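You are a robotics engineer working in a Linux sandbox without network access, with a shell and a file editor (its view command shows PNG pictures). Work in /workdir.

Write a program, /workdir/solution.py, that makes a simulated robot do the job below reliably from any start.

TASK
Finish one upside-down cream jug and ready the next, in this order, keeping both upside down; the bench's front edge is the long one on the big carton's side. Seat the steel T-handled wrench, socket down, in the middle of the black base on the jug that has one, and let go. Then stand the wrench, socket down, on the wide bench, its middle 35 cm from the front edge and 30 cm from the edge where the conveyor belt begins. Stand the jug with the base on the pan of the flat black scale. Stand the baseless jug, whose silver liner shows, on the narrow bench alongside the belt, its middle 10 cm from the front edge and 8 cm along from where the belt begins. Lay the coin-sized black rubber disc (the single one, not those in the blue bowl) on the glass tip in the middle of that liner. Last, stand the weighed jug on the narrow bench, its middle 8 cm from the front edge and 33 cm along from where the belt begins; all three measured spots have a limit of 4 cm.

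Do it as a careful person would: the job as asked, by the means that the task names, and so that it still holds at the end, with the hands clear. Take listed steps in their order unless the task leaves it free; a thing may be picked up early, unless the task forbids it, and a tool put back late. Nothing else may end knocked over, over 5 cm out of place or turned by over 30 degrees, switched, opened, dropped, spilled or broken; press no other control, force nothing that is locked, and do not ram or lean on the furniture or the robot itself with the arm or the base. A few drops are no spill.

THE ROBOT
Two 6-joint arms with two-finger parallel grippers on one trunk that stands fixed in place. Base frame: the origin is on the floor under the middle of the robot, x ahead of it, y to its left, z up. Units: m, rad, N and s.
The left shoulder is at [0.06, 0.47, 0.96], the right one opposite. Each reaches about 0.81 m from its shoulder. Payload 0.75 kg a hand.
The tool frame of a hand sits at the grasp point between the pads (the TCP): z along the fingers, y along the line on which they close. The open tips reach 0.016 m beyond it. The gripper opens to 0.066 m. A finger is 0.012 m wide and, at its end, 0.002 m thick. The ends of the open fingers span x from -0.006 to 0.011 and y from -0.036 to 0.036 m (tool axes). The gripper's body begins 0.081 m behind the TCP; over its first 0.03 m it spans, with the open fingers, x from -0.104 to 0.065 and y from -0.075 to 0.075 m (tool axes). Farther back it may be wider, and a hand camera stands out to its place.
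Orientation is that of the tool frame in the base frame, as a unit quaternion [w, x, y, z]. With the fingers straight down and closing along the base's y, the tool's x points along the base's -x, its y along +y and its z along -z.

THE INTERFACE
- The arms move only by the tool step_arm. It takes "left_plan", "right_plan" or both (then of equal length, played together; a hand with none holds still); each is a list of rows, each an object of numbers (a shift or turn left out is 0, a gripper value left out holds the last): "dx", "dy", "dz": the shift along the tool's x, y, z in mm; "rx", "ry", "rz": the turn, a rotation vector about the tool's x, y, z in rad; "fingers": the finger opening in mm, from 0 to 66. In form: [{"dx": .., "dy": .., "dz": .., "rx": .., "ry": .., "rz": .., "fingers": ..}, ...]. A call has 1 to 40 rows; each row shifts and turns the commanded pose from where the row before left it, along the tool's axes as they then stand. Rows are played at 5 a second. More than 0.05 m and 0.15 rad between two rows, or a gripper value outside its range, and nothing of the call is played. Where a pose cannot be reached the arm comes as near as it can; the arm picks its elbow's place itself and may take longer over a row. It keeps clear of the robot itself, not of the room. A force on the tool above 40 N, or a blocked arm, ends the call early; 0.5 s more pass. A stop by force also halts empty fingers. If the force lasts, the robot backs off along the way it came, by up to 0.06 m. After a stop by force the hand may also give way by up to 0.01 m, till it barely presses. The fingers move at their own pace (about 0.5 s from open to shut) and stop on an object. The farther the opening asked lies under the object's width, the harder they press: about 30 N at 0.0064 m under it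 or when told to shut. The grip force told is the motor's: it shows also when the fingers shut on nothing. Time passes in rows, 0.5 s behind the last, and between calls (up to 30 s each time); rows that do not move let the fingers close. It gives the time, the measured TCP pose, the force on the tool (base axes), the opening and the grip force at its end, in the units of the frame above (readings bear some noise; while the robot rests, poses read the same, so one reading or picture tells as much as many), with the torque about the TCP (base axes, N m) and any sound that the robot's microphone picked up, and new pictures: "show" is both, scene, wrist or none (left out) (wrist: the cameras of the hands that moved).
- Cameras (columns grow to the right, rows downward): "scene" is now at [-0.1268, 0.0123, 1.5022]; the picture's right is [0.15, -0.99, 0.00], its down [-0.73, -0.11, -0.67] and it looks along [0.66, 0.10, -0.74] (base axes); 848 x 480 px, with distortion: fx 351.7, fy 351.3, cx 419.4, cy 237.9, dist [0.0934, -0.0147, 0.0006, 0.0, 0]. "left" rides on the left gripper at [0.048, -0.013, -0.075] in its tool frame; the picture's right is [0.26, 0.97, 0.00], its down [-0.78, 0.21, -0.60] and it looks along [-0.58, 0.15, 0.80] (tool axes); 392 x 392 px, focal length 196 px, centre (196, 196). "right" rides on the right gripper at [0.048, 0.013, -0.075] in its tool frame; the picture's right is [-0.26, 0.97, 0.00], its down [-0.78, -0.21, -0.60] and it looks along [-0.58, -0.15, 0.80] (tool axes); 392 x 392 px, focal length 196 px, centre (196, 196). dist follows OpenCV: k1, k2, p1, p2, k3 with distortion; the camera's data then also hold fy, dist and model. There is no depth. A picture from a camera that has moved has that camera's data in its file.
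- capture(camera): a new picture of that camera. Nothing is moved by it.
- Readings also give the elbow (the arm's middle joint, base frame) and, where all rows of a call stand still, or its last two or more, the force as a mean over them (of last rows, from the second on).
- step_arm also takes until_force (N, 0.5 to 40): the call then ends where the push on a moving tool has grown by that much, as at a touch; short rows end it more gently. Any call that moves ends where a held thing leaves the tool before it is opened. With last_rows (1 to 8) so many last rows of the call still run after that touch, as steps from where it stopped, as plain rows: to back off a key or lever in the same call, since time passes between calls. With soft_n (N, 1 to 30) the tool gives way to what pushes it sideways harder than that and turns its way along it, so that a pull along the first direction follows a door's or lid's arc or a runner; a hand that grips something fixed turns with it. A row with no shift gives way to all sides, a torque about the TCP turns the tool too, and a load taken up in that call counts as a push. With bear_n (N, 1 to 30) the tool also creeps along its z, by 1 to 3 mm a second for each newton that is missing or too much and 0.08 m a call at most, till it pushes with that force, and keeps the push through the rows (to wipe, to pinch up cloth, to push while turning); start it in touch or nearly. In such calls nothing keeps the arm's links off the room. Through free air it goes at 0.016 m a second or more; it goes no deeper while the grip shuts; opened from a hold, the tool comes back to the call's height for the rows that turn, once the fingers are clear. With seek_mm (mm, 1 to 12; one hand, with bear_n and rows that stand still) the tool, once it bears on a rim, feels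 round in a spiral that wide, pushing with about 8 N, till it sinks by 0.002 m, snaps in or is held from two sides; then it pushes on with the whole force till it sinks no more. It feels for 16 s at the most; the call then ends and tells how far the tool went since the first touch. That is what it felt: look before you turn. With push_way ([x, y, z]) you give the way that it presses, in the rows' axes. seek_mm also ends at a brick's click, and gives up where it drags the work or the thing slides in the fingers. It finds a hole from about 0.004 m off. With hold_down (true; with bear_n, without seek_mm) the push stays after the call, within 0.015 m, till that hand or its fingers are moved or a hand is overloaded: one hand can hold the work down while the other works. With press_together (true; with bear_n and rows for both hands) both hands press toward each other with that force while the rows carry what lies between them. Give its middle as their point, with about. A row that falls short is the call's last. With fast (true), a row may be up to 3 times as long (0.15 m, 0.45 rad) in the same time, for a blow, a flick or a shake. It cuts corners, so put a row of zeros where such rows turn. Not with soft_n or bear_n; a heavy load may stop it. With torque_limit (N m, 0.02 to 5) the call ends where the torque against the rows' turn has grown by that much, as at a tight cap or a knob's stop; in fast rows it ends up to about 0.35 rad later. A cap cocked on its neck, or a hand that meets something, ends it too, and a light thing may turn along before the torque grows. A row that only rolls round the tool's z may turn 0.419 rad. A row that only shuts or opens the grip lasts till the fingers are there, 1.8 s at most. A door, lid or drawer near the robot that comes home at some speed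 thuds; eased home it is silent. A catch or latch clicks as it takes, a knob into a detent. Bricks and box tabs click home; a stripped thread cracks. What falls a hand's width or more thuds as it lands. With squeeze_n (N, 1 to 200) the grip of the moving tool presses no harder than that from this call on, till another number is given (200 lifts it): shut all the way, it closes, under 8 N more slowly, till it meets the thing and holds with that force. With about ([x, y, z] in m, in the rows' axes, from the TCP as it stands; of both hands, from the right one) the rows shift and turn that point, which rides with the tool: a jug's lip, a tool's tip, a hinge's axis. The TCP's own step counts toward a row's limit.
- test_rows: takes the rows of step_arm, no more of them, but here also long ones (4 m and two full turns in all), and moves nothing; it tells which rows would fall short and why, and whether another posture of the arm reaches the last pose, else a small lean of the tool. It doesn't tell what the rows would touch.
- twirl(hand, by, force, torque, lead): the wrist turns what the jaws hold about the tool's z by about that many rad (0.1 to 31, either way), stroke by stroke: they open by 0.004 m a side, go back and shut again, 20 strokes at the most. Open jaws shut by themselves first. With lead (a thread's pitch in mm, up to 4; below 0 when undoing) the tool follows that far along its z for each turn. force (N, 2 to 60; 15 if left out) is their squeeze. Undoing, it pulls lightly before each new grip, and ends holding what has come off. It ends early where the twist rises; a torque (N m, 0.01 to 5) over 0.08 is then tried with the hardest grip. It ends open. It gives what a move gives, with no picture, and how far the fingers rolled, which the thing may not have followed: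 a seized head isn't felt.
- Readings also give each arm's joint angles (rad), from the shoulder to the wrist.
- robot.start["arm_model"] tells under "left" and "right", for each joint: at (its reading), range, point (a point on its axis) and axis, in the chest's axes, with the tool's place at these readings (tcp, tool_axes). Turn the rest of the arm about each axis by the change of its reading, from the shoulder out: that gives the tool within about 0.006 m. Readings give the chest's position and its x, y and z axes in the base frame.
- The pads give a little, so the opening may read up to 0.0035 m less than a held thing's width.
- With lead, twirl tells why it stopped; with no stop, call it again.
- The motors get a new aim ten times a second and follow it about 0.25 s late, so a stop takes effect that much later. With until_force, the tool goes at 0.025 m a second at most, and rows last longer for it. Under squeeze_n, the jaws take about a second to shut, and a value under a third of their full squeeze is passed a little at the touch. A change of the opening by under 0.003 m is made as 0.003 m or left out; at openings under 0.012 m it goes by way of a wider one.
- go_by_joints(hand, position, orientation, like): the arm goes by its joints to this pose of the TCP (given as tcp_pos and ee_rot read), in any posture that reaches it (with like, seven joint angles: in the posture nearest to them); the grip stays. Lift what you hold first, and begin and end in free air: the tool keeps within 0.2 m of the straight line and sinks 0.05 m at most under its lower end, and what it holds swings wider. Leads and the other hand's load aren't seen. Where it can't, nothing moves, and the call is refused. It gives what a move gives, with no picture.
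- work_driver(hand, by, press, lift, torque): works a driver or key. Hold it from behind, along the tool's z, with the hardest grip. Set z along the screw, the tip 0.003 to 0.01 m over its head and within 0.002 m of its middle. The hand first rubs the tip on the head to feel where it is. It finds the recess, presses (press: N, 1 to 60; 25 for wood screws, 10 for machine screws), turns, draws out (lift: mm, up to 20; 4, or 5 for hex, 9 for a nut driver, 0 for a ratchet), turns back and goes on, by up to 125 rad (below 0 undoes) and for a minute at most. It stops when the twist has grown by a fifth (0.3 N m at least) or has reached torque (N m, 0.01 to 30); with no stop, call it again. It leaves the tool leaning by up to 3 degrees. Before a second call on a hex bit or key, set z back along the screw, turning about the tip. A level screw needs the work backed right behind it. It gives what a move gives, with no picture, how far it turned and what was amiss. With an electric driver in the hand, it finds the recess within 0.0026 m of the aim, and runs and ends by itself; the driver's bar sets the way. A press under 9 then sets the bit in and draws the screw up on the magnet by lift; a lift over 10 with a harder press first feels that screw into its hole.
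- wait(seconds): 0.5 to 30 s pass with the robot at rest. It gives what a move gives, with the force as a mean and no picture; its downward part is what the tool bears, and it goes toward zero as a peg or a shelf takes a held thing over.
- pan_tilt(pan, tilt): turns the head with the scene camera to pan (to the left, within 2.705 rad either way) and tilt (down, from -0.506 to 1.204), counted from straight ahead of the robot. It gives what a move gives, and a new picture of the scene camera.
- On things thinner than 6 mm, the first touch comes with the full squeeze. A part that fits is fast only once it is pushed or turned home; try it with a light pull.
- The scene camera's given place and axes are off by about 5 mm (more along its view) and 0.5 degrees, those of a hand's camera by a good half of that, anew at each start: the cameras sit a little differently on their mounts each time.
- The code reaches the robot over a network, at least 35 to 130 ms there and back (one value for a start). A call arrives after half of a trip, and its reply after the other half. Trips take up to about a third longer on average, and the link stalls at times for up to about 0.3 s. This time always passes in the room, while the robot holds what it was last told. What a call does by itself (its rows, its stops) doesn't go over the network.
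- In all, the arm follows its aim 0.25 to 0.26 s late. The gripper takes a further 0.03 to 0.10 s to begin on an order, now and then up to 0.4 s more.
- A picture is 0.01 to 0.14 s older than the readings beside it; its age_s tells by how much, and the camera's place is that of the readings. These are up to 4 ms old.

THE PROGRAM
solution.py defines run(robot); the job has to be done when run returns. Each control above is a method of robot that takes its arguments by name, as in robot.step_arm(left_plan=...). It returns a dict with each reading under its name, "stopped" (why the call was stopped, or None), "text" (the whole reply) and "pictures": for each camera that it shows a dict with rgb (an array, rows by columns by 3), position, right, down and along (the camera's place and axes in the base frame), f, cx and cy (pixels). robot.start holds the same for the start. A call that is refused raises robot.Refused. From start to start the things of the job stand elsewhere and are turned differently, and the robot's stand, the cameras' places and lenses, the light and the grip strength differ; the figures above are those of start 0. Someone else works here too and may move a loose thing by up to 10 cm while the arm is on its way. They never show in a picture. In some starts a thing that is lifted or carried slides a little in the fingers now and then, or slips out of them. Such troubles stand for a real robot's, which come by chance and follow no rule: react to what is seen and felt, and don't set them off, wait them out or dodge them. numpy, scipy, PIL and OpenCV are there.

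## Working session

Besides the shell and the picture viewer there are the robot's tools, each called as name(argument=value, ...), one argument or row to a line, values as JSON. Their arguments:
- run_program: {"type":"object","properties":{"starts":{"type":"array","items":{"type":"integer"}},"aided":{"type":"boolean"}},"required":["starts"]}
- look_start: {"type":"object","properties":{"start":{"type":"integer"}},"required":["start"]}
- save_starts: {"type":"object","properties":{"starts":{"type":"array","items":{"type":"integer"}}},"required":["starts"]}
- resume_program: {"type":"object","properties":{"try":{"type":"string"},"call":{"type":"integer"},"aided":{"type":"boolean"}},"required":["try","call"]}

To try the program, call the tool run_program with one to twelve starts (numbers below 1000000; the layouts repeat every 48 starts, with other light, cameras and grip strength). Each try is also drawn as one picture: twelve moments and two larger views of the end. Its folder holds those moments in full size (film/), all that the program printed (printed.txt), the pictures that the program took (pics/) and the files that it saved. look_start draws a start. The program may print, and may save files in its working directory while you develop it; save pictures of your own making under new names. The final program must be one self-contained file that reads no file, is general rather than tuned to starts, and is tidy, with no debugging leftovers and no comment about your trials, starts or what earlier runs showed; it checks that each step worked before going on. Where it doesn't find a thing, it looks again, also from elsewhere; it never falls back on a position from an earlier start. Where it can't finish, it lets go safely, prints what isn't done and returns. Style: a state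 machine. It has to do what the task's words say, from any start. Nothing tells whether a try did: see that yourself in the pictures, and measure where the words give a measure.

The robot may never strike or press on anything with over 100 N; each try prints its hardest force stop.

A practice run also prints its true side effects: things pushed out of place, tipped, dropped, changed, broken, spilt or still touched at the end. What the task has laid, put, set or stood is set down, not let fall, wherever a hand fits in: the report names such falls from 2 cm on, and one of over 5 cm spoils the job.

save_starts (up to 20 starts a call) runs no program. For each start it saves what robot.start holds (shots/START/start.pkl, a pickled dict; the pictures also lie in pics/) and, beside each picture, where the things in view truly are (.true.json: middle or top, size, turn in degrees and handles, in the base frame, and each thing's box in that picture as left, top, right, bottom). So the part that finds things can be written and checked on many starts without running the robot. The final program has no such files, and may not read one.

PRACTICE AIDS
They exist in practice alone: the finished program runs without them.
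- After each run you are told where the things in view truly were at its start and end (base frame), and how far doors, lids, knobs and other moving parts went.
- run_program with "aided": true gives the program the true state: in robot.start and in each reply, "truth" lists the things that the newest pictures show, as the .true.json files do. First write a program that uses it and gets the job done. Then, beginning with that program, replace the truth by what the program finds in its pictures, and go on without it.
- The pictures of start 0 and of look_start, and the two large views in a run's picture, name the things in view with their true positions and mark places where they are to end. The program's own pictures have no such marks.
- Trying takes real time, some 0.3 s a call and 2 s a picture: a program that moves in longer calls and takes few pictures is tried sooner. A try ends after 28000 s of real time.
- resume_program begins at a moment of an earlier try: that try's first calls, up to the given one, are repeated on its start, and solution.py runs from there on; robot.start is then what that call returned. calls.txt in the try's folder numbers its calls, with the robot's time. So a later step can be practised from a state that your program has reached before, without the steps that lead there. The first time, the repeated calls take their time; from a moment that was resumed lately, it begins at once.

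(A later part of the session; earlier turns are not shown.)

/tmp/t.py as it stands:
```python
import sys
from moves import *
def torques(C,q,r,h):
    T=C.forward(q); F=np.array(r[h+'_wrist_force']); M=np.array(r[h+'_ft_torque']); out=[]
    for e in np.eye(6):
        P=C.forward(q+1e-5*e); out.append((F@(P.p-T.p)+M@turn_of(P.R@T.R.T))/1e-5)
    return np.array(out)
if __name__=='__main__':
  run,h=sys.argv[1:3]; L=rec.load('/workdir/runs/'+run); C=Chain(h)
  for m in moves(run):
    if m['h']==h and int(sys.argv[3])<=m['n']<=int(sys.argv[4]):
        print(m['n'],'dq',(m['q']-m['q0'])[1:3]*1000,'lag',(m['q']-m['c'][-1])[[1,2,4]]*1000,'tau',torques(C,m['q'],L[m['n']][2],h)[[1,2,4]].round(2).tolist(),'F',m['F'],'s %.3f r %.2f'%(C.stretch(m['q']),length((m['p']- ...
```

run_program(
  starts=[60,68,67,56,58,49,66,74,50,54,61,62],
  aided=true,
)

```text
start 60: the program ran to its end; ended at 524 s after 266 calls; force stops 4, the hardest at 40 N; side effects: none; picture: runs/039_start60/film.png
truly, at the start (base frame, m): socket wrench middle [0.438, -0.338, 0.756], turned -136.0 degrees; jug base middle [0.428, -0.172, 0.96], turned 78.0 degrees; based vacuum jug middle [0.433, -0.148, 0.841], turned 78.0 degrees; baseless vacuum jug middle [0.492, 0.097, 0.841], turned -4.0 degrees; rubber tip guard middle [0.43, -0.26, 0.724], turned -90.0 degrees; glass tip of the liner top [0.467, 0.099, 0.943], turned -124.0 degrees; jug lid middle [0.429, -0.169, 0.729], turned to 0.0 degrees (shut 0.0, open 70.0)
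truly, at the end (base frame, m): socket wrench middle [0.692, 0.289, 0.756], turned -92.0 degrees; jug base middle [0.432, -0.35, 0.96], turned 57.0 degrees; end bench top [0.78, 0.75, 0.72], turned -90.0 degrees; based vacuum jug middle [0.446, -0.329, 0.841], turned 57.0 degrees; kitchen scale pan top [0.6, -0.232, 0.738], turned 0.0 degrees; baseless vacuum jug middle [0.47, -0.088, 0.841], turned -7.0 degrees; rubber tip guard middle [0.445, -0.085, 0.948], turned -83.0 degrees; glass tip of the liner top [0.445, -0.085, 0.943], turned -127.0 degrees; jug base middle [0.509, -0.5, 0.896], turned -52.0 degrees; jug base middle [0.51, -0.5, 0.878], turned 80.0 degrees; jug base middle [0.51, -0.5, 0.86], turned -171.0 degrees; jug base middle [0.509, -0.5, 0.842], turned 35.0 degrees; jug base middle [0.511, -0.5, 0.824], turned 156.0 degrees; jug base middle [0.51, -0.5, 0.806], turned 62.0 degrees; jug base middle [0.426, -0.622, 0.77], turned 108.0 degrees; jug base middle [0.51, -0.5, 0.788], turned -36.0 degrees
truly, parts that move: jug lid turns from 0 (shut) to 70 (open) degrees: 0 at the start, 0 to 0 on the way, 0 at the end; kitchen scale tare button slides from 0 (shut) to 2 (open) mm: -0 at the start, -0 to -0 on the way, -0 at the end; jug lid turns from 0 (shut) to 70 (open) degrees: 0 at the start, 0 to 0 on the way, 0 at the end; jug lid turns from 0 (shut) to 70 (open) degrees: 0 at the start, 0 to 0 on the way, 0 at the end; mains switch turns from 0 (shut) to 90 (open) degrees: 90 at the start, 90 to 90 on the way, 90 at the end; speed dial turns from -110 (shut) to 110 (open) degrees: 0 at the start, 0 to 0 on the way, 0 at the end; emergency stop knob slides from 0 (shut) to 8 (open) mm: 0 at the start, 0 to 0 on the way, 0 at the end; start button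 slides from 0 (shut) to 4 (open) mm: -0 at the start, -0 to -0 on the way, -0 at the end
Trouble with the wrench: the left arm was stopped: stopped in row 6 (left hand): the force on the tool passed its limit at 40 N (the readings are from after the stop); the commanded pose is now the measured one.
The job is done.
calls 266 clock 524.2

start 68: the program ran to its end; ended at 565 s after 309 calls; force stops 0; side effects: none; picture: runs/039_start68/film.png
truly, at the start (base frame, m): socket wrench middle [0.438, -0.288, 0.756], turned -136.0 degrees; jug base middle [0.428, -0.122, 0.96], turned 78.0 degrees; end bench top [0.78, 0.8, 0.72], turned -90.0 degrees; based vacuum jug middle [0.433, -0.098, 0.841], turned 78.0 degrees; baseless vacuum jug middle [0.546, 0.14, 0.841], turned 6.0 degrees; rubber tip guard middle [0.43, -0.21, 0.724], turned -90.0 degrees; glass tip of the liner top [0.521, 0.137, 0.943], turned -114.0 degrees; jug lid middle [0.429, -0.119, 0.729], turned to 0.0 degrees (shut 0.0, open 70.0)
truly, at the end (base frame, m): socket wrench middle [0.707, 0.332, 0.756], turned -77.0 degrees; jug base middle [0.428, -0.295, 0.96], turned 79.0 degrees; end bench top [0.78, 0.8, 0.72], turned -90.0 degrees; based vacuum jug middle [0.433, -0.271, 0.841], turned 79.0 degrees; kitchen scale pan top [0.6, -0.182, 0.738], turned 0.0 degrees; baseless vacuum jug middle [0.464, -0.043, 0.841], turned -6.0 degrees; rubber tip guard middle [0.44, -0.041, 0.948], turned -111.0 degrees; glass tip of the liner top [0.44, -0.041, 0.943], turned -126.0 degrees; jug base middle [0.509, -0.45, 0.896], turned -52.0 degrees; jug base middle [0.511, -0.45, 0.878], turned 80.0 degrees; jug base middle [0.511, -0.45, 0.86], turned -171.0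 degrees; jug base middle [0.51, -0.45, 0.842], turned 35.0 degrees; jug base middle [0.511, -0.45, 0.824], turned 156.0 degrees; jug base middle [0.426, -0.571, 0.77], turned 108.0 degrees; jug base middle [0.51, -0.45, 0.806], turned 62.0 degrees; jug base middle [0.426, -0.572, 0.752], turned 62.0 degrees
truly, parts that move: jug lid turns from 0 (shut) to 70 (open) degrees: 0 at the start, 0 to 0 on the way, 0 at the end; kitchen scale tare button slides from 0 (shut) to 2 (open) mm: -0 at the start, -0 to -0 on the way, -0 at the end; start button slides from 0 (shut) to 4 (open) mm: -0 at the start, -0 to -0 on the way, -0 at the end; mains switch turns from 0 (shut) to 90 (open) degrees: 90 at the start, 90 to 90 on the way, 90 at the end; stop button slides from 0 (shut) to 4 (open) mm: -0 at the start, -0 to -0 on the way, -0 at the end; jug lid turns from 0 (shut) to 70 (open) degrees: 0 at the start, 0 to 0 on the way, 0 at the end; jug lid turns from 0 (shut) to 70 (open) degrees: 0 at the start, 0 to 0 on the way, 0 at the end; jug lid turns from 0 (shut) to 70 (open) degrees: 0 at the start, 0 to 0 on the way, 0 at the end
The job is done.
calls 309 clock 564.6

start 67: the program ran to its end; ended at 645 s after 330 calls; force stops 0; side effects: none; picture: runs/039_start67/film.png
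truly, at the start (base frame, m): socket wrench middle [0.438, -0.288, 0.756], turned -136.0 degrees; jug base middle [0.428, -0.122, 0.96], turned 78.0 degrees; end bench top [0.78, 0.8, 0.72], turned -90.0 degrees; based vacuum jug middle [0.433, -0.098, 0.841], turned 78.0 degrees; baseless vacuum jug middle [0.525, 0.138, 0.841], turned -1.0 degrees; rubber tip guard middle [0.43, -0.21, 0.724], turned -90.0 degrees; glass tip of the liner top [0.5, 0.139, 0.943], turned -121.0 degrees; jug base middle [0.509, -0.45, 0.896], turned -52.0 degrees; jug base middle [0.511, -0.45, 0.878], turned 80.0 degrees; jug lid middle [0.429, -0.119, 0.729], turned to 0.0 degrees (shut 0.0, open 70.0)
truly, at the end (base frame, m): socket wrench middle [0.703, 0.351, 0.756], turned -17.0 degrees; jug base middle [0.426, -0.293, 0.96], turned 49.0 degrees; end bench top [0.78, 0.8, 0.72], turned -90.0 degrees; based vacuum jug middle [0.443, -0.275, 0.841], turned 49.0 degrees; kitchen scale pan top [0.6, -0.182, 0.738], turned 0.0 degrees; baseless vacuum jug middle [0.461, -0.049, 0.841], turned -35.0 degrees; rubber tip guard middle [0.441, -0.036, 0.948], turned -92.0 degrees; glass tip of the liner top [0.44, -0.035, 0.943], turned -155.0 degrees; jug base middle [0.509, -0.45, 0.896], turned -52.0 degrees; jug base middle [0.511, -0.45, 0.878], turned 80.0 degrees; jug base middle [0.51, -0.45, 0.86], turned -171.0 degrees; jug base middle [0.509, -0.45, 0.842], turned 35.0 degrees; jug base middle [0.511, -0.45, 0.824], turned 156.0 degrees; jug base middle [0.426, -0.572, 0.77], turned 108.0 degrees; jug base middle [0.51, -0.45, 0.806], turned 62.0 degrees; jug base middle [0.426, -0.572, 0.752], turned 62.0 degrees
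truly, parts that move: jug lid turns from 0 (shut) to 70 (open) degrees: 0 at the start, 0 to 0 on the way, 0 at the end; kitchen scale tare button slides from 0 (shut) to 2 (open) mm: -0 at the start, -0 to -0 on the way, -0 at the end; mains switch turns from 0 (shut) to 90 (open) degrees: 90 at the start, 90 to 90 on the way, 90 at the end; start button slides from 0 (shut) to 4 (open) mm: -0 at the start, -0 to -0 on the way, -0 at the end; stop button slides from 0 (shut) to 4 (open) mm: -0 at the start, -0 to -0 on the way, -0 at the end; speed dial turns from -110 (shut) to 110 (open) degrees: 0 at the start, 0 to 0 on the way, 0 at the end; jug lid turns from 0 (shut) to 70 (open) degrees: 0 at the start, 0 to 0 on the way, 0 at the end; jug lid turns from 0 (shut) to 70 (open) degrees: 0 at the start, 0 to 0 on the way, 0 at the end
Trouble while standing the wrench on the wide bench: the based is not where it was.
Trouble while laying the disc on the glass tip: the right arm was stopped: stopped in row 6 (right hand): the held thing left the tool; the commanded pose is now the measured one.
The job is done.
calls 330 clock 644.6

start 56: the program ran to its end; ended at 541 s after 273 calls; force stops 8, the hardest at 40 N; side effects: none; picture: runs/039_start56/film.png
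truly, at the start (base frame, m): socket wrench middle [0.388, -0.338, 0.756], turned -136.0 degrees; jug base middle [0.378, -0.172, 0.96], turned 78.0 degrees; end bench top [0.73, 0.75, 0.72], turned -90.0 degrees; based vacuum jug middle [0.383, -0.148, 0.841], turned 78.0 degrees; kitchen scale pan top [0.55, -0.232, 0.738], turned 0.0 degrees; baseless vacuum jug middle [0.425, 0.087, 0.841], turned -168.0 degrees; rubber tip guard middle [0.38, -0.26, 0.724], turned -90.0 degrees; glass tip of the liner top [0.449, 0.092, 0.943], turned 72.0 degrees; jug base middle [0.459, -0.5, 0.896], turned -52.0 degrees; jug base middle [0.461, -0.5, 0.878], turned 80.0 degrees; jug base middle [0.461, -0.5, 0.86], turned -171.0 degrees; jug base middle [0.46, -0.5, 0.842], turned 35.0 degrees; jug base middle [0.461, -0.5, 0.824], turned 156.0 degrees; jug base middle [0.46, -0.5, 0.806], turned 62.0 degrees; jug lid middle [0.379, -0.169, 0.729], turned to 0.0 degrees (shut 0.0, open 70.0); jug base middle [0.4, 0.28, 0.734], turned -90.0 degrees
truly, at the end (base frame, m): socket wrench middle [0.651, 0.302, 0.756], turned 156.0 degrees; jug base middle [0.375, -0.334, 0.96], turned 76.0 degrees; end bench top [0.73, 0.75, 0.72], turned -90.0 degrees; based vacuum jug middle [0.381, -0.31, 0.841], turned 76.0 degrees; kitchen scale pan top [0.55, -0.232, 0.738], turned 0.0 degrees; baseless vacuum jug middle [0.371, -0.079, 0.841], turned -167.0 degrees; rubber tip guard middle [0.395, -0.074, 0.948], turned -87.0 degrees; glass tip of the liner top [0.395, -0.074, 0.943], turned 73.0 degrees; jug base middle [0.459, -0.5, 0.896], turned -52.0 degrees; jug base middle [0.461, -0.5, 0.878], turned 80.0 degrees; jug base middle [0.461, -0.5, 0.86], turned -171.0 degrees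; jug base middle [0.46, -0.5, 0.842], turned 35.0 degrees; jug base middle [0.461, -0.5, 0.824], turned 156.0 degrees; jug base middle [0.46, -0.5, 0.806], turned 62.0 degrees; jug base middle [0.376, -0.621, 0.77], turned 108.0 degrees; jug base middle [0.46, -0.5, 0.788], turned -36.0 degrees
truly, parts that move: jug lid turns from 0 (shut) to 70 (open) degrees: 0 at the start, 0 to 0 on the way, 0 at the end; kitchen scale tare button slides from 0 (shut) to 2 (open) mm: -0 at the start, -0 to -0 on the way, -0 at the end; jug lid turns from 0 (shut) to 70 (open) degrees: 0 at the start, 0 to 0 on the way, 0 at the end; jug lid turns from 0 (shut) to 70 (open) degrees: 0 at the start, 0 to 0 on the way, 0 at the end; mains switch turns from 0 (shut) to 90 (open) degrees: 90 at the start, 90 to 90 on the way, 90 at the end; start button slides from 0 (shut) to 4 (open) mm: -0 at the start, -0 to -0 on the way, -0 at the end; stop button slides from 0 (shut) to 4 (open) mm: -0 at the start, -0 to -0 on the way, -0 at the end; speed dial turns from -110 (shut) to 110 (open) degrees: 0 at the start, 0 to 0 on the way, 0 at the end
Trouble while standing the wrench on the wide bench: the left arm was stopped: stopped in row 6 (left hand): the force on the tool passed its limit at 40 N (the readings are from after the stop); the commanded pose is now the measured one.
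The job is done.
calls 273 clock 541.4

start 58: the program ran to its end; ended at 528 s after 283 calls; force stops 0; side effects: none; picture: runs/039_start58/film.png
truly, at the start (base frame, m): socket wrench middle [0.338, -0.338, 0.756], turned -136.0 degrees; jug base middle [0.328, -0.172, 0.96], turned 78.0 degrees; based vacuum jug middle [0.333, -0.148, 0.841], turned 78.0 degrees; baseless vacuum jug middle [0.449, 0.103, 0.841], turned -4.0 degrees; rubber tip guard middle [0.33, -0.26, 0.724], turned -90.0 degrees; glass tip of the liner top [0.424, 0.105, 0.943], turned -124.0 degrees; jug lid middle [0.329, -0.169, 0.729], turned to 0.0 degrees (shut 0.0, open 70.0); jug base middle [0.409, -0.5, 0.896], turned -52.0 degrees; jug base middle [0.411, -0.5, 0.878], turned 80.0 degrees; jug base middle [0.411, -0.5, 0.86], turned -171.0 degrees; jug base middle [0.41, -0.5, 0.842], turned 35.0 degrees; jug base middle [0.411, -0.5, 0.824], turned 156.0 degrees
truly, at the end (base frame, m): socket wrench middle [0.615, 0.305, 0.756], turned -128.0 degrees; jug base middle [0.313, -0.34, 0.96], turned 43.0 degrees; end bench top [0.68, 0.75, 0.72], turned -90.0 degrees; based vacuum jug middle [0.331, -0.323, 0.841], turned 43.0 degrees; kitchen scale pan top [0.5, -0.232, 0.738], turned 0.0 degrees; baseless vacuum jug middle [0.36, -0.084, 0.841], turned -4.0 degrees; rubber tip guard middle [0.336, -0.082, 0.948], turned -163.0 degrees; glass tip of the liner top [0.336, -0.082, 0.943], turned -124.0 degrees; jug base middle [0.409, -0.5, 0.896], turned -52.0 degrees; jug base middle [0.411, -0.5, 0.878], turned 80.0 degrees; jug base middle [0.411, -0.5, 0.86], turned -171.0 degrees; jug base middle [0.41, -0.5, 0.842], turned 35.0 degrees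; jug base middle [0.411, -0.5, 0.824], turned 156.0 degrees; jug base middle [0.41, -0.5, 0.806], turned 62.0 degrees; jug base middle [0.41, -0.5, 0.788], turned -36.0 degrees; jug base middle [0.326, -0.621, 0.77], turned 108.0 degrees
truly, parts that move: jug lid turns from 0 (shut) to 70 (open) degrees: 0 at the start, 0 to 0 on the way, 0 at the end; kitchen scale tare button slides from 0 (shut) to 2 (open) mm: -0 at the start, -0 to -0 on the way, -0 at the end; mains switch turns from 0 (shut) to 90 (open) degrees: 90 at the start, 90 to 90 on the way, 90 at the end; start button slides from 0 (shut) to 4 (open) mm: -0 at the start, -0 to -0 on the way, -0 at the end; stop button slides from 0 (shut) to 4 (open) mm: -0 at the start, -0 to -0 on the way, -0 at the end; speed dial turns from -110 (shut) to 110 (open) degrees: 0 at the start, 0 to 0 on the way, 0 at the end; emergency stop knob slides from 0 (shut) to 8 (open) mm: 0 at the start, 0 to 0 on the way, 0 at the end
The job is done.
calls 283 clock 527.7

start 49: the program ran to its end; ended at 480 s after 275 calls; force stops 0; side effects: none; picture: runs/039_start49/film.png
truly, at the start (base frame, m): socket wrench middle [0.388, -0.238, 0.756], turned -136.0 degrees; jug base middle [0.378, -0.072, 0.96], turned 78.0 degrees; based vacuum jug middle [0.383, -0.048, 0.841], turned 78.0 degrees; baseless vacuum jug middle [0.474, 0.179, 0.841], turned 9.0 degrees; rubber tip guard middle [0.38, -0.16, 0.724], turned -90.0 degrees; glass tip of the liner top [0.449, 0.175, 0.943], turned -111.0 degrees; jug base middle [0.459, -0.4, 0.896], turned -52.0 degrees; jug base middle [0.461, -0.4, 0.878], turned 80.0 degrees; jug lid middle [0.379, -0.069, 0.729], turned to 0.0 degrees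 (shut 0.0, open 70.0); jug base middle [0.46, -0.4, 0.86], turned -171.0 degrees
truly, at the end (base frame, m): socket wrench middle [0.657, 0.402, 0.756], turned -107.0 degrees; jug base middle [0.384, -0.249, 0.96], turned 72.0 degrees; end bench top [0.73, 0.85, 0.72], turned -90.0 degrees; based vacuum jug middle [0.392, -0.226, 0.841], turned 72.0 degrees; kitchen scale pan top [0.55, -0.132, 0.738], turned 0.0 degrees; baseless vacuum jug middle [0.414, 0.018, 0.841], turned 8.0 degrees; rubber tip guard middle [0.389, 0.014, 0.948], turned -112.0 degrees; glass tip of the liner top [0.389, 0.015, 0.943], turned -112.0 degrees; jug base middle [0.459, -0.4, 0.896], turned -52.0 degrees; jug base middle [0.461, -0.4, 0.878], turned 80.0 degrees; jug base middle [0.46, -0.4, 0.86], turned -171.0 degrees; jug base middle [0.459, -0.4, 0.842], turned 35.0 degrees; jug base middle [0.384, -0.82, 0.914], turned 148.0 degrees; jug base middle [0.376, -0.522, 0.77], turned 108.0 degrees; jug base middle [0.461, -0.4, 0.824], turned 156.0 degrees; jug base middle [0.384, -0.82, 0.896], turned 164.0 degrees
truly, parts that move: jug lid turns from 0 (shut) to 70 (open) degrees: 0 at the start, 0 to 0 on the way, 0 at the end; kitchen scale tare button slides from 0 (shut) to 2 (open) mm: -0 at the start, -0 to -0 on the way, -0 at the end; start button slides from 0 (shut) to 4 (open) mm: -0 at the start, -0 to -0 on the way, -0 at the end; mains switch turns from 0 (shut) to 90 (open) degrees: 90 at the start, 90 to 90 on the way, 90 at the end; stop button slides from 0 (shut) to 4 (open) mm: -0 at the start, -0 to -0 on the way, -0 at the end; speed dial turns from -110 (shut) to 110 (open) degrees: 0 at the start, 0 to 0 on the way, 0 at the end
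The job is done.
calls 274 clock 480.4

start 66: the program ran to its end; ended at 538 s after 277 calls; force stops 0; side effects: none; picture: runs/039_start66/film.png
truly, at the start (base frame, m): socket wrench middle [0.338, -0.288, 0.756], turned -136.0 degrees; jug base middle [0.328, -0.122, 0.96], turned 78.0 degrees; based vacuum jug middle [0.333, -0.098, 0.841], turned 78.0 degrees; baseless vacuum jug middle [0.477, 0.141, 0.841], turned 10.0 degrees; rubber tip guard middle [0.33, -0.21, 0.724], turned -90.0 degrees; glass tip of the liner top [0.453, 0.137, 0.943], turned -110.0 degrees; jug base middle [0.409, -0.45, 0.896], turned -52.0 degrees; jug base middle [0.411, -0.45, 0.878], turned 80.0 degrees; jug base middle [0.41, -0.45, 0.86], turned -171.0 degrees; jug lid middle [0.329, -0.119, 0.729], turned to 0.0 degrees (shut 0.0, open 70.0); jug base middle [0.409, -0.45, 0.842], turned 35.0 degrees; jug base middle [0.411, -0.45, 0.824], turned 156.0 degrees
truly, at the end (base frame, m): socket wrench middle [0.603, 0.349, 0.756], turned -131.0 degrees; jug base middle [0.336, -0.289, 0.96], turned 39.0 degrees; end bench top [0.68, 0.8, 0.72], turned -90.0 degrees; based vacuum jug middle [0.355, -0.273, 0.841], turned 39.0 degrees; kitchen scale pan top [0.5, -0.182, 0.738], turned 0.0 degrees; baseless vacuum jug middle [0.361, -0.027, 0.841], turned 15.0 degrees; rubber tip guard middle [0.338, -0.034, 0.947], turned -99.0 degrees; glass tip of the liner top [0.337, -0.034, 0.943], turned -105.0 degrees; jug base middle [0.409, -0.45, 0.896], turned -52.0 degrees; jug base middle [0.411, -0.45, 0.878], turned 80.0 degrees; jug base middle [0.41, -0.45, 0.86], turned -171.0 degrees; jug base middle [0.409, -0.45, 0.842], turned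 35.0 degrees; jug base middle [0.411, -0.45, 0.824], turned 156.0 degrees; jug base middle [0.41, -0.45, 0.806], turned 62.0 degrees; jug base middle [0.326, -0.572, 0.77], turned 108.0 degrees; jug base middle [0.41, -0.45, 0.788], turned -36.0 degrees
truly, parts that move: jug lid turns from 0 (shut) to 70 (open) degrees: 0 at the start, 0 to 0 on the way, 0 at the end; kitchen scale tare button slides from 0 (shut) to 2 (open) mm: -0 at the start, -0 to -0 on the way, -0 at the end; mains switch turns from 0 (shut) to 90 (open) degrees: 90 at the start, 90 to 90 on the way, 90 at the end; start button slides from 0 (shut) to 4 (open) mm: -0 at the start, -0 to -0 on the way, -0 at the end; stop button slides from 0 (shut) to 4 (open) mm: -0 at the start, -0 to -0 on the way, -0 at the end; speed dial turns from -110 (shut) to 110 (open) degrees: 0 at the start, 0 to 0 on the way, 0 at the end
Trouble while standing the jug with the base on the scale: the right arm was stopped: stopped in row 7 (right hand): the held thing left the tool; the commanded pose is now the measured one.
The job is done.
calls 277 clock 538.4

start 74: the program ran to its end; ended at 427 s after 221 calls; force stops 0; side effects: none; picture: runs/039_start74/film.png
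truly, at the start (base frame, m): socket wrench middle [0.388, -0.238, 0.756], turned -136.0 degrees; jug base middle [0.378, -0.072, 0.96], turned 78.0 degrees; based vacuum jug middle [0.383, -0.048, 0.841], turned 78.0 degrees; kitchen scale pan top [0.55, -0.132, 0.738], turned 0.0 degrees; baseless vacuum jug middle [0.398, 0.181, 0.841], turned -174.0 degrees; rubber tip guard middle [0.38, -0.16, 0.724], turned -90.0 degrees; glass tip of the liner top [0.423, 0.184, 0.943], turned 66.0 degrees; jug base middle [0.459, -0.4, 0.896], turned -52.0 degrees; jug base middle [0.461, -0.4, 0.878], turned 80.0 degrees; jug base middle [0.46, -0.4, 0.86], turned -171.0 degrees; jug base middle [0.459, -0.4, 0.842], turned 35.0 degrees; jug base middle [0.461, -0.4, 0.824], turned 156.0 degrees; jug lid middle [0.379, -0.069, 0.729], turned to 0.0 degrees (shut 0.0, open 70.0); jug base middle [0.46, -0.4, 0.806], turned 62.0 degrees; jug lid middle [0.42, 0.184, 0.729], turned to 0.0 degrees (shut 0.0, open 70.0); jug base middle [0.46, -0.4, 0.788], turned -36.0 degrees
truly, at the end (base frame, m): socket wrench middle [0.625, 0.406, 0.756], turned -153.0 degrees; jug base middle [0.372, -0.239, 0.96], turned 67.0 degrees; end bench top [0.73, 0.85, 0.72], turned -90.0 degrees; based vacuum jug middle [0.382, -0.216, 0.841], turned 67.0 degrees; kitchen scale pan top [0.55, -0.132, 0.738], turned 0.0 degrees; baseless vacuum jug middle [0.391, 0.019, 0.841], turned -178.0 degrees; rubber tip guard middle [0.416, 0.02, 0.948], turned -114.0 degrees; glass tip of the liner top [0.416, 0.02, 0.943], turned 62.0 degrees; jug base middle [0.459, -0.4, 0.896], turned -52.0 degrees; jug base middle [0.461, -0.4, 0.878], turned 80.0 degrees; jug base middle [0.46, -0.4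, 0.86], turned -171.0 degrees; jug base middle [0.459, -0.4, 0.842], turned 35.0 degrees; jug base middle [0.461, -0.4, 0.824], turned 156.0 degrees; jug base middle [0.376, -0.522, 0.77], turned 108.0 degrees; jug base middle [0.384, -0.82, 0.914], turned 148.0 degrees; jug base middle [0.384, -0.82, 0.896], turned 164.0 degrees
truly, parts that move: jug lid turns from 0 (shut) to 70 (open) degrees: 0 at the start, 0 to 0 on the way, 0 at the end; jug lid turns from 0 (shut) to 70 (open) degrees: 0 at the start, 0 to 0 on the way, 0 at the end; jug lid turns from 0 (shut) to 70 (open) degrees: 0 at the start, 0 to 0 on the way, 0 at the end; kitchen scale tare button slides from 0 (shut) to 2 (open) mm: -0 at the start, -0 to -0 on the way, -0 at the end; start button slides from 0 (shut) to 4 (open) mm: -0 at the start, -0 to -0 on the way, -0 at the end; mains switch turns from 0 (shut) to 90 (open) degrees: 90 at the start, 90 to 90 on the way, 90 at the end; stop button slides from 0 (shut) to 4 (open) mm: -0 at the start, -0 to -0 on the way, -0 at the end; speed dial turns from -110 (shut) to 110 (open) degrees: 0 at the start, 0 to 0 on the way, 0 at the end
The job is done.
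calls 220 clock 426.9

start 50: the program ran to its end; ended at 1026 s after 493 calls; force stops 0; side effects: tip guard tipped; tip guard was dropped, not set down; picture: runs/039_start50/film.png
truly, at the start (base frame, m): socket wrench middle [0.438, -0.288, 0.756], turned -136.0 degrees; jug base middle [0.428, -0.122, 0.96], turned 78.0 degrees; end bench top [0.78, 0.8, 0.72], turned -90.0 degrees; based vacuum jug middle [0.433, -0.098, 0.841], turned 78.0 degrees; baseless vacuum jug middle [0.56, 0.133, 0.841], turned -1.0 degrees; rubber tip guard middle [0.43, -0.21, 0.724], turned -90.0 degrees; glass tip of the liner top [0.535, 0.134, 0.943], turned -121.0 degrees; jug lid middle [0.429, -0.119, 0.729], turned to 0.0 degrees (shut 0.0, open 70.0)
truly, at the end (base frame, m): socket wrench middle [0.691, 0.359, 0.756], turned -70.0 degrees; jug base middle [0.598, -0.173, 0.978], turned 78.0 degrees; end bench top [0.78, 0.8, 0.72], turned -90.0 degrees; based vacuum jug middle [0.603, -0.149, 0.859], turned 78.0 degrees; baseless vacuum jug middle [0.461, -0.033, 0.841], turned -16.0 degrees; glass tip of the liner top [0.437, -0.026, 0.943], turned -136.0 degrees; jug base middle [0.509, -0.45, 0.896], turned -52.0 degrees; jug base middle [0.511, -0.45, 0.878], turned 80.0 degrees; jug base middle [0.51, -0.45, 0.86], turned -171.0 degrees; jug base middle [0.509, -0.45, 0.842], turned 35.0 degrees; jug base middle [0.511, -0.45, 0.824], turned 156.0 degrees; jug base middle [0.426, -0.572, 0.77], turned 108.0 degrees; jug base middle [0.51, -0.45, 0.806], turned 62.0 degrees; jug base middle [0.426, -0.572, 0.752], turned 62.0 degrees; jug base middle [0.51, -0.45, 0.788], turned -36.0 degrees; jug base middle [0.426, -0.571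, 0.734], turned -38.0 degrees
truly, parts that move: jug lid turns from 0 (shut) to 70 (open) degrees: 0 at the start, 0 to 0 on the way, 0 at the end; kitchen scale tare button slides from 0 (shut) to 2 (open) mm: -0 at the start, -0 to -0 on the way, -0 at the end; mains switch turns from 0 (shut) to 90 (open) degrees: 90 at the start, 90 to 90 on the way, 90 at the end; start button slides from 0 (shut) to 4 (open) mm: -0 at the start, -0 to -0 on the way, -0 at the end; stop button slides from 0 (shut) to 4 (open) mm: -0 at the start, -0 to -0 on the way, -0 at the end; jug lid turns from 0 (shut) to 70 (open) degrees: 0 at the start, 0 to 0 on the way, 0 at the end; jug lid turns from 0 (shut) to 70 (open) degrees: 0 at the start, 0 to 0 on the way, 0 at the end; jug lid turns from 0 (shut) to 70 (open) degrees: 0 at the start, 0 to 0 on the way, 0 at the end
ble while laying the disc on the glass tip: the disc is not to be found.
Trouble while laying the disc on the glass tip: the disc is not to be found.
Trouble while laying the disc on the glass tip: the disc is not to be found.
Trouble while laying the disc on the glass tip: the disc is not to be found.
Trouble while laying the disc on the glass tip: no hand can take the disc where it has to go.
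Trouble while laying the disc on the glass tip: the disc is not to be found.
Trouble while laying the disc on the glass tip: the disc is not to be found.
Not done: laying the disc on the glass tip; standing the weighed jug on the narrow bench; making sure that all still stands.
calls 493 clock 1025.6

start 54: the program ran to its end; ended at 614 s after 298 calls; force stops 0; side effects: none; picture: runs/039_start54/film.png
truly, at the start (base frame, m): socket wrench middle [0.388, -0.338, 0.756], turned -136.0 degrees; jug base middle [0.378, -0.172, 0.96], turned 78.0 degrees; end bench top [0.73, 0.75, 0.72], turned -90.0 degrees; based vacuum jug middle [0.383, -0.148, 0.841], turned 78.0 degrees; kitchen scale pan top [0.55, -0.232, 0.738], turned 0.0 degrees; baseless vacuum jug middle [0.438, 0.067, 0.841], turned 0.0 degrees; rubber tip guard middle [0.38, -0.26, 0.724], turned -90.0 degrees; glass tip of the liner top [0.413, 0.067, 0.943], turned -120.0 degrees; jug base middle [0.459, -0.5, 0.896], turned -52.0 degrees; jug base middle [0.461, -0.5, 0.878], turned 80.0 degrees; jug base middle [0.461, -0.5, 0.86], turned -171.0 degrees; jug base middle [0.46, -0.5, 0.842], turned 35.0 degrees; jug base middle [0.461, -0.5, 0.824], turned 156.0 degrees; jug lid middle [0.379, -0.169, 0.729], turned to 0.0 degrees (shut 0.0, open 70.0); jug base middle [0.46, -0.5, 0.806], turned 62.0 degrees; jug base middle [0.4, 0.28, 0.734], turned -90.0 degrees
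truly, at the end (base frame, m): socket wrench middle [0.641, 0.305, 0.756], turned -113.0 degrees; jug base middle [0.378, -0.338, 0.96], turned 77.0 degrees; end bench top [0.73, 0.75, 0.72], turned -90.0 degrees; based vacuum jug middle [0.383, -0.314, 0.841], turned 77.0 degrees; kitchen scale pan top [0.55, -0.232, 0.738], turned 0.0 degrees; baseless vacuum jug middle [0.417, -0.07, 0.841], turned 10.0 degrees; rubber tip guard middle [0.393, -0.074, 0.948], turned -95.0 degrees; glass tip of the liner top [0.393, -0.074, 0.943], turned -110.0 degrees; jug base middle [0.459, -0.5, 0.896], turned -52.0 degrees; jug base middle [0.461, -0.5, 0.878], turned 80.0 degrees; jug base middle [0.461, -0.5, 0.86], turned -171.0 degrees; jug base middle [0.46, -0.5, 0.842], turned 35.0 degrees; jug base middle [0.461, -0.5, 0.824], turned 156.0 degrees; jug base middle [0.46, -0.5, 0.806], turned 62.0 degrees; jug base middle [0.376, -0.621, 0.77], turned 108.0 degrees; jug base middle [0.46, -0.5, 0.788], turned -36.0 degrees
truly, parts that move: jug lid turns from 0 (shut) to 70 (open) degrees: 0 at the start, 0 to 0 on the way, 0 at the end; kitchen scale tare button slides from 0 (shut) to 2 (open) mm: -0 at the start, -0 to -0 on the way, -0 at the end; stop button slides from 0 (shut) to 4 (open) mm: -0 at the start, -0 to -0 on the way, -0 at the end; speed dial turns from -110 (shut) to 110 (open) degrees: 0 at the start, 0 to 0 on the way, 0 at the end; start button slides from 0 (shut) to 4 (open) mm: -0 at the start, -0 to -0 on the way, -0 at the end; emergency stop knob slides from 0 (shut) to 8 (open) mm: 0 at the start, 0 to 0 on the way, 0 at the end; mains switch turns from 0 (shut) to 90 (open) degrees: 90 at the start, 90 to 90 on the way, 90 at the end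; jug lid turns from 0 (shut) to 70 (open) degrees: 0 at the start, 0 to 0 on the way, 0 at the end
Trouble while standing the jug with the base on the scale: the right arm was stopped: stopped in row 7 (right hand): the held thing left the tool; the commanded pose is now the measured one.
The job is done.
calls 298 clock 613.5

start 61: the program ran to its end; ended at 500 s after 296 calls; force stops 155, the hardest at 40 N; side effects: socket wrench was let fall 4 cm into its place; picture: runs/039_start61/film.png
truly, at the start (base frame, m): socket wrench middle [0.338, -0.338, 0.756], turned -136.0 degrees; jug base middle [0.328, -0.172, 0.96], turned 78.0 degrees; end bench top [0.68, 0.75, 0.72], turned -90.0 degrees; based vacuum jug middle [0.333, -0.148, 0.841], turned 78.0 degrees; kitchen scale pan top [0.5, -0.232, 0.738], turned 0.0 degrees; baseless vacuum jug middle [0.384, 0.075, 0.841], turned 178.0 degrees; rubber tip guard middle [0.33, -0.26, 0.724], turned -90.0 degrees; glass tip of the liner top [0.409, 0.074, 0.943], turned 58.0 degrees; jug base middle [0.409, -0.5, 0.896], turned -52.0 degrees; jug base middle [0.41, -0.5, 0.878], turned 80.0 degrees; jug base middle [0.41, -0.5, 0.86], turned -171.0 degrees; jug base middle [0.409, -0.5, 0.842], turned 35.0 degrees; jug base middle [0.411, -0.5, 0.824], turned 156.0 degrees; jug base middle [0.41, -0.5, 0.806], turned 62.0 degrees; jug base middle [0.41, -0.5, 0.788], turned -36.0 degrees; jug base middle [0.409, -0.5, 0.77], turned 9.0 degrees
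truly, at the end (base frame, m): socket wrench middle [0.583, 0.312, 0.756], turned 176.0 degrees; jug base middle [0.327, -0.172, 0.96], turned 79.0 degrees; end bench top [0.68, 0.75, 0.72], turned -90.0 degrees; based vacuum jug middle [0.332, -0.147, 0.841], turned 79.0 degrees; kitchen scale pan top [0.5, -0.232, 0.738], turned 0.0 degrees; baseless vacuum jug middle [0.384, 0.075, 0.841], turned 178.0 degrees; rubber tip guard middle [0.33, -0.26, 0.724], turned -90.0 degrees; glass tip of the liner top [0.409, 0.074, 0.943], turned 58.0 degrees; jug base middle [0.409, -0.5, 0.896], turned -52.0 degrees; jug base middle [0.41, -0.5, 0.878], turned 80.0 degrees; jug base middle [0.41, -0.5, 0.86], turned -171.0 degrees; jug base middle [0.409, -0.5, 0.842], turned 35.0 degrees; jug base middle [0.411, -0.5, 0.824], turned 156.0 degrees; jug base middle [0.41, -0.5, 0.806], turned 62.0 degrees; jug base middle [0.41, -0.5, 0.788], turned -36.0 degrees; jug base middle [0.326, -0.622, 0.77], turned 108.0 degrees
truly, parts that move: jug lid turns from 0 (shut) to 70 (open) degrees: 0 at the start, 0 to 0 on the way, 0 at the end; kitchen scale tare button slides from 0 (shut) to 2 (open) mm: -0 at the start, -0 to -0 on the way, -0 at the end; jug lid turns from 0 (shut) to 70 (open) degrees: 0 at the start, 0 to 0 on the way, 0 at the end; jug lid turns from 0 (shut) to 70 (open) degrees: 0 at the start, 0 to 0 on the way, 0 at the end; emergency stop knob slides from 0 (shut) to 8 (open) mm: 0 at the start, 0 to 0 on the way, 0 at the end; stop button slides from 0 (shut) to 4 (open) mm: -0 at the start, -0 to -0 on the way, -0 at the end; speed dial turns from -110 (shut) to 110 (open) degrees: 0 at the start, 0 to 0 on the way, 0 at the end; start button slides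 from 0 (shut) to 4 (open) mm: -0 at the start, -0 to -0 on the way, -0 at the end
anding the wrench on the wide bench: a hand is not free.
Trouble while standing the wrench on the wide bench: a hand is not free.
Trouble while standing the wrench on the wide bench: a hand is not free.
Trouble while standing the wrench on the wide bench: a hand is not free.
Trouble while standing the wrench on the wide bench: a hand is not free.
Trouble while standing the wrench on the wide bench: a hand is not free.
Not done: standing the wrench on the wide bench; standing the jug with the base on the scale; standing the baseless jug on the narrow bench; laying the disc on the glass tip; standing the weighed jug on the narrow bench; making sure that all still stands.
calls 296 clock 500.3

start 62: the program ran to its end; ended at 535 s after 263 calls; force stops 0; side effects: none; picture: runs/039_start62/film.png
truly, at the start (base frame, m): socket wrench middle [0.388, -0.288, 0.756], turned -136.0 degrees; jug base middle [0.378, -0.122, 0.96], turned 78.0 degrees; end bench top [0.73, 0.8, 0.72], turned -90.0 degrees; based vacuum jug middle [0.383, -0.098, 0.841], turned 78.0 degrees; baseless vacuum jug middle [0.443, 0.129, 0.841], turned -179.0 degrees; rubber tip guard middle [0.38, -0.21, 0.724], turned -90.0 degrees; glass tip of the liner top [0.468, 0.13, 0.943], turned 61.0 degrees; jug base middle [0.459, -0.45, 0.896], turned -52.0 degrees; jug base middle [0.461, -0.45, 0.878], turned 80.0 degrees; jug base middle [0.46, -0.45, 0.86], turned -171.0 degrees; jug base middle [0.459, -0.45, 0.842], turned 35.0 degrees; jug lid middle [0.465, 0.13, 0.729], turned to 0.0 degrees (shut 0.0, open 70.0); jug lid middle [0.379, -0.119, 0.729], turned to 0.0 degrees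 (shut 0.0, open 70.0); jug base middle [0.461, -0.45, 0.824], turned 156.0 degrees
truly, at the end (base frame, m): socket wrench middle [0.644, 0.351, 0.756], turned -114.0 degrees; jug base middle [0.377, -0.292, 0.96], turned 74.0 degrees; end bench top [0.73, 0.8, 0.72], turned -90.0 degrees; based vacuum jug middle [0.384, -0.268, 0.841], turned 74.0 degrees; kitchen scale pan top [0.55, -0.182, 0.738], turned 0.0 degrees; baseless vacuum jug middle [0.395, -0.039, 0.841], turned -176.0 degrees; rubber tip guard middle [0.42, -0.037, 0.948], turned -143.0 degrees; glass tip of the liner top [0.42, -0.037, 0.943], turned 64.0 degrees; jug base middle [0.459, -0.45, 0.896], turned -52.0 degrees; jug base middle [0.461, -0.45, 0.878], turned 80.0 degrees; jug base middle [0.46, -0.45, 0.86], turned -171.0 degrees; jug base middle [0.459, -0.45, 0.842], turned 35.0 degrees; jug base middle [0.461, -0.45, 0.824], turned 156.0 degrees; jug base middle [0.376, -0.572, 0.77], turned 108.0 degrees; jug base middle [0.46, -0.45, 0.806], turned 62.0 degrees; jug base middle [0.376, -0.572, 0.752], turned 62.0 degrees
truly, parts that move: jug lid turns from 0 (shut) to 70 (open) degrees: 0 at the start, 0 to 0 on the way, 0 at the end; jug lid turns from 0 (shut) to 70 (open) degrees: 0 at the start, 0 to 0 on the way, 0 at the end; jug lid turns from 0 (shut) to 70 (open) degrees: 0 at the start, 0 to 0 on the way, 0 at the end; kitchen scale tare button slides from 0 (shut) to 2 (open) mm: -0 at the start, -0 to -0 on the way, -0 at the end; start button slides from 0 (shut) to 4 (open) mm: -0 at the start, -0 to -0 on the way, -0 at the end; mains switch turns from 0 (shut) to 90 (open) degrees: 90 at the start, 90 to 90 on the way, 90 at the end; stop button slides from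 0 (shut) to 4 (open) mm: -0 at the start, -0 to -0 on the way, -0 at the end; speed dial turns from -110 (shut) to 110 (open) degrees: 0 at the start, 0 to 0 on the way, 0 at the end
Trouble while seating the wrench in the base: the right arm was stopped: stopped in row 8 (right hand): the held thing left the tool; the commanded pose is now the measured one.
Trouble while standing the weighed jug on the narrow bench: the right arm was stopped: stopped in row 6 (right hand): the held thing left the tool; the commanded pose is now the measured one.
The job is done.
calls 263 clock 535.4
```

```bash
cd /workdir; grep -v ' S \|by_joints' runs/039_start61/out.txt | cut -c1-150 | awk '/ stand_wrench/{f=1} f' | head -32; ./py /tmp/t.py 039_start61 left 55 90 | cut -c1-150
```

```text
#55 stand_wrench t=85.0 socket w [ 328. -171. 1000.] y-146 t0 z0.964; based va [ 333. -148.  841.] y78 t0 z0.72; baseless [384.  75. 841.] y178 t0 z0.
  #57-57 choose left z [0.52, -0.77, -0.36] p [ 281.1 -202.7 1029.2] q [ 77.3  39.3  60.9 -58.9  23.2 -25.2] dyaw 30 q [ 21.9  44.9 110.5  -5.6 -44.3 
  #59 find H WrenchedJug 0.68/171 [ 354.5 -145.9  718.1] yaw 85.0 tilt [ 2.8 -2.4] d [18.7 12.6 -2.4]
  #61 find H WrenchedJug 0.54/133 [ 335.8 -160.1  715.8] yaw 85.1 tilt [0.6 0.3] d [-1.7  1.3 -1.9]
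  #57-70 take w 7.2 off [11.5  7.8 -4.1] skew [-0.9 -1.3 -3.3] held-nominal [1.5 0.4 0.5] cpu 2.2
  #73 held H Wrench 0.64/92 [ 333.7 -170.5  984.7] yaw 39.4 tilt [-0.4  7.9] d [ 4.2 -6.6 -3.5]
  #72-73 check_load w 7.2 socket w [ 329. -174. 1028.] y-146 t6 z0.98 cpu 2.4
  #74 STOP stretch 0.571 the left arm was stopped: stopped in row 18 (left hand): the force on the tool passed its limit at 40 N (the readings are fro
  #78 held H Wrench 0.48/119 [623.  274.8 746.5] yaw 24.2 tilt [-3.8 12.3] d [ 22.3 -28.4 -10.9]
  #77-78 check_load w 7.2 socket w [617. 274. 787.] y-158 t12 z0.727 cpu 2.6
  #80 held H Wrench 0.47/128 [622.6 274.1 730.9] yaw 9.8 tilt [-3.3 12.1] d [ 22.6 -29.  -12.2]
  #79-80 check_load w 7.2 socket w [617. 272. 771.] y-158 t12 z0.713 cpu 3.3
  #81-86 touch_down True lag [-6.8 -0.7 -6.7] F [-10.2, 3.7, 11.2] cpu 0.0
#90 stand_wrench t=155.7 socket w [621. 271. 756.] y-155 t0 z0.72; based va [ 332. -147.  841.] y79 t0 z0.72; baseless [384.  75. 841.] y178 t0 z0.72;
  #94-94 choose left z [0.43, 0.21, -0.88] p [620.4 270.7 782.8] q [ 26.4  50.4  68.4 -29.   46.7  66.1] dyaw -30 q [ 19.7  41.8  85.9 -14.1  26.3  23
  #96 find H Wrench 0.82/188 [617.6 280.7 717.5] yaw 26.1 tilt [0.7 1.2] d [-9.4  3.4  1.7]
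  #98 find H Wrench 0.82/279 [621.2 278.1 718.6] yaw 26.3 tilt [0.1 0. ] d [-0.1 -0.6  0.3]
  #94-103 take w 7.6 off [ 4.6  9.1 -1.4] skew [ 0.  -2.1 -3.8] held-nominal [0.9 0.1 0.3] cpu 0.4
  #106 held H Wrench 0.69/145 [633.8 281.3 745.4] yaw 26.6 tilt [  5.  -10.4] d [ 1.   0.2 -1.2]
  #105-106 check_load w 7.6 socket w [627. 272. 782.] y-154 t11 z0.725 cpu 2.8
  #107 STOP stretch 0.541 the left arm was stopped: stopped in row 13 (left hand): the held thing left the tool; the commanded pose is now the measure
Trouble while standing the wrench on the wide bench: the left arm was stopped: stopped in row 13 (left hand): the held thing left the tool; the comman
#107 let_go t=193.0 
#110 stand_wrench t=198.0 socket w [660. 290. 756.] y-176 t0 z0.72; based va [ 332. -147.  841.] y79 t0 z0.72; baseless [384.  75. 841.] y178 t0 z0.72
  #112-112 choose left z [0.48, 0.03, -0.88] p [659.9 287.2 782.9] q [ 20.3  52.9  63.2 -16.4  40.6  30.6] dyaw -15 q [18.8 41.8 85.6 -7.9 26.4 10. ] 
  #114 find H Wrench 0.84/187 [662.2 293.3 719. ] yaw 4.4 tilt [-1.  -0.1] d [ 1.7 -1.7  0.4]
  #116 find H Wrench 0.76/263 [661.3 296.6 718.9] yaw 4.9 tilt [0.3 0. ] d [-0.5 -0.2  0.3]
  #112-122 take w 7.6 off [ 5.6  9.3 -1.1] skew [-0.8 -2.  -3.4] held-nominal [0.2 0.1 0.7] cpu 0.4
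  #125 held H Wrench 0.70/145 [657.5 301.1 720.6] yaw 5.2 tilt [ 1.3 -2. ] d [-0.2 -0.3 -0.7]
  #124-125 check_load w 7.6 socket w [656. 295. 757.] y-176 t2 z0.717 cpu 2.9
  #128 STOP stretch 0.555 the left arm was stopped: stopped in row 5 (left hand): the force on the tool passed its limit at 40 N (the readings are fro
  #129 STOP stretch 0.558 the left arm was stopped: stopped in row 7 (left hand): the force on the tool passed its limit at 40 N (the readings are fro
58 dq [640. -26.] lag [5.6 9.4 2.7] tau [-1.81, -0.06, 0.69] F [-1.8  5.   2.3] s 0.444 r 0.57 g 0.0
59 dq [0. 0.] lag [5.6 9.4 0.7] tau [-1.96, 0.02, 0.87] F [-1.4  5.9  2.3] s 0.444 r 0.57 g 0.1
60 dq [ 377. -447.] lag [ 6.6 16.6  2.5] tau [-0.46, 4.17, 2.76] F [-1.4 22.8 -2.4] s 0.524 r 0.66 g 0.1
61 dq [ 0. -2.] lag [ 6.6 14.6  3.5] tau [-1.39, 2.87, 2.27] F [-1.3 19.5 -0.6] s 0.525 r 0.66 g 0.0
62 dq [ 61. -82.] lag [ 7.3 12.1 14.6] tau [-1.1, 3.77, 3.12] F [-5.4 23.3 -0.9] s 0.537 r 0.68 g 0.0
63 dq [-5. -1.] lag [54.8  9.9  5.4] tau [4.6, 2.11, -0.15] F [-0.1 -5.7 -5.9] s 0.537 r 0.68 g 0.1
64 dq [-2.  3.] lag [52.1 -2.5 -0.7] tau [3.13, -2.87, -3.4] F [  5.3 -25.9  -1.6] s 0.536 r 0.68 g 0.0
65 dq [ 117. -159.] lag [ 3.6 20.4  5.3] tau [-0.77, 3.68, 3.42] F [-4.6 24.9 -1.2] s 0.557 r 0.70 g 0.1
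66 dq [ 27. -40.] lag [-1.3 31.9 -1.3] tau [-0.69, 4.01, 3.13] F [-5.9 28.  -1.9] s 0.562 r 0.71 g 0.1
67 dq [  6. -12.] lag [ 1.8 26.9  0.4] tau [-0.97, 3.19, 3.07] F [-5.9 23.4 -0.6] s 0.563 r 0.71 g 0.2
68 dq [  4. -11.] lag [ 5.4 17.7  2. ] tau [-1.96, 2.43, 3.29] F [-4.  23.1  0.9] s 0.564 r 0.71 g 0.1
69 dq [ 0. -7.] lag [28.   6.4  1.6] tau [1.17, 3.82, 2.41] F [-3.3 20.1 -3.9] s 0.565 r 0.71 g 0.1
70 dq [0. 0.] lag [28.   6.4 -0.4] tau [0.85, -0.26, -0.5] F [ 0.7 -5.2 -0.7] s 0.565 r 0.71 g 22.2
71 dq [ -2. -87.] lag [70.4 33.2 -1. ] tau [9.98, 6.11, 0.77] F [  0.9  -1.3 -14.5] s 0.574 r 0.71 g 22.0
72 dq [ 0. -3.] lag [48.8 19.3  0.4] tau [4.57, -0.62, -2.49] F [  4.  -24.9  -2.8] s 0.574 r 0.71 g 21.7
73 dq [0. 1.] lag [48.8 20.3  0.4] tau [4.77, -0.18, -2.35] F [  2.6 -23.   -3.4] s 0.574 r 0.71 g 21.9
75 dq [  0. 250.] lag [25.1  1.6  9.5] tau [5.82, -0.15, -1.03] F [ 19.4 -10.8  -8.3] s 0.542 r 0.71 g 21.8
77 dq [-37. 468.] lag [60.4  1.7 16.5] tau [8.99, 1.32, 3.25] F [ 15.5  -6.2 -18.8] s 0.386 r 0.57 g 22.2
78 dq [0. 2.] lag [60.4  3.7  9.5] tau [8.46, 1.5, 3.09] F [ 13.7  -5.3 -17.4] s 0.386 r 0.57 g 22.2
79 dq [ 47. -14.] lag [ 6.7 23.4 17.2] tau [-1.48, 2.39, -0.01] F [-10.7   5.6   7. ] s 0.389 r 0.57 g 21.9
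80 dq [0. 0.] lag [ 6.7 23.4 17.2] tau [-1.78, 1.94, -0.13] F [-9.8  4.9  7.2] s 0.389 r 0.57 g 22.3
81 dq [ 34. -16.] lag [ 9.9 18.3  6.9] tau [-2.02, 2.51, -0.26] F [-13.2   4.6   8.6] s 0.393 r 0.57 g 22.1
82 dq [ 3. -5.] lag [ 5.5 18.6 16.1] tau [-1.53, 2.38, -0.25] F [-12.1   4.1   7. ] s 0.394 r 0.57 g 21.5
83 dq [ 7. -9.] lag [ 3.5 13.  18.6] tau [-2.99, 1.84, -0.64] F [-12.9   4.4  10.1] s 0.396 r 0.57 g 22.3
84 dq [ 9. -2.] lag [ 3.6 14.6  8. ] tau [-3.22, 0.86, -0.79] F [-9.3  4.   9.4] s 0.396 r 0.57 g 22.0
85 dq [ 9. -3.] lag [ 3.6 15.3  4.3] tau [-3.45, 1.43, -0.9] F [-13.    2.9  10.7] s 0.397 r 0.57 g 21.7
86 dq [ 7. -2.] lag [ 1.6 17.   2.6] tau [-4.11, 0.53, -1.14] F [-10.2   3.7  11.2] s 0.398 r 0.57 g 22.1
87 dq [0. 0.] lag [23.8 13.7  0.2] tau [1.48, 1.18, 0.38] F [-2.1  0.  -2.3] s 0.398 r 0.57 g 22.4
88 dq [0. 0.] lag [23.8 13.7  0.2] tau [1.51, 1.14, 0.59] F [-1.8 -1.3 -2.1] s 0.398 r 0.57 g 0.0
89 dq [-35.  75.] lag [47.1 -5.   4.4] tau [5.82, -0.01, 2.45] F [ 12.4  -6.5 -13.7] s 0.380 r 0.56 g 0.1
90 dq [-75. 168.] lag [43.9 -5.6  7.5] tau [6.01, 0.24, 2.63] F [ 11.3  -4.7 -14.4] s 0.339 r 0.52 g 0.0
```

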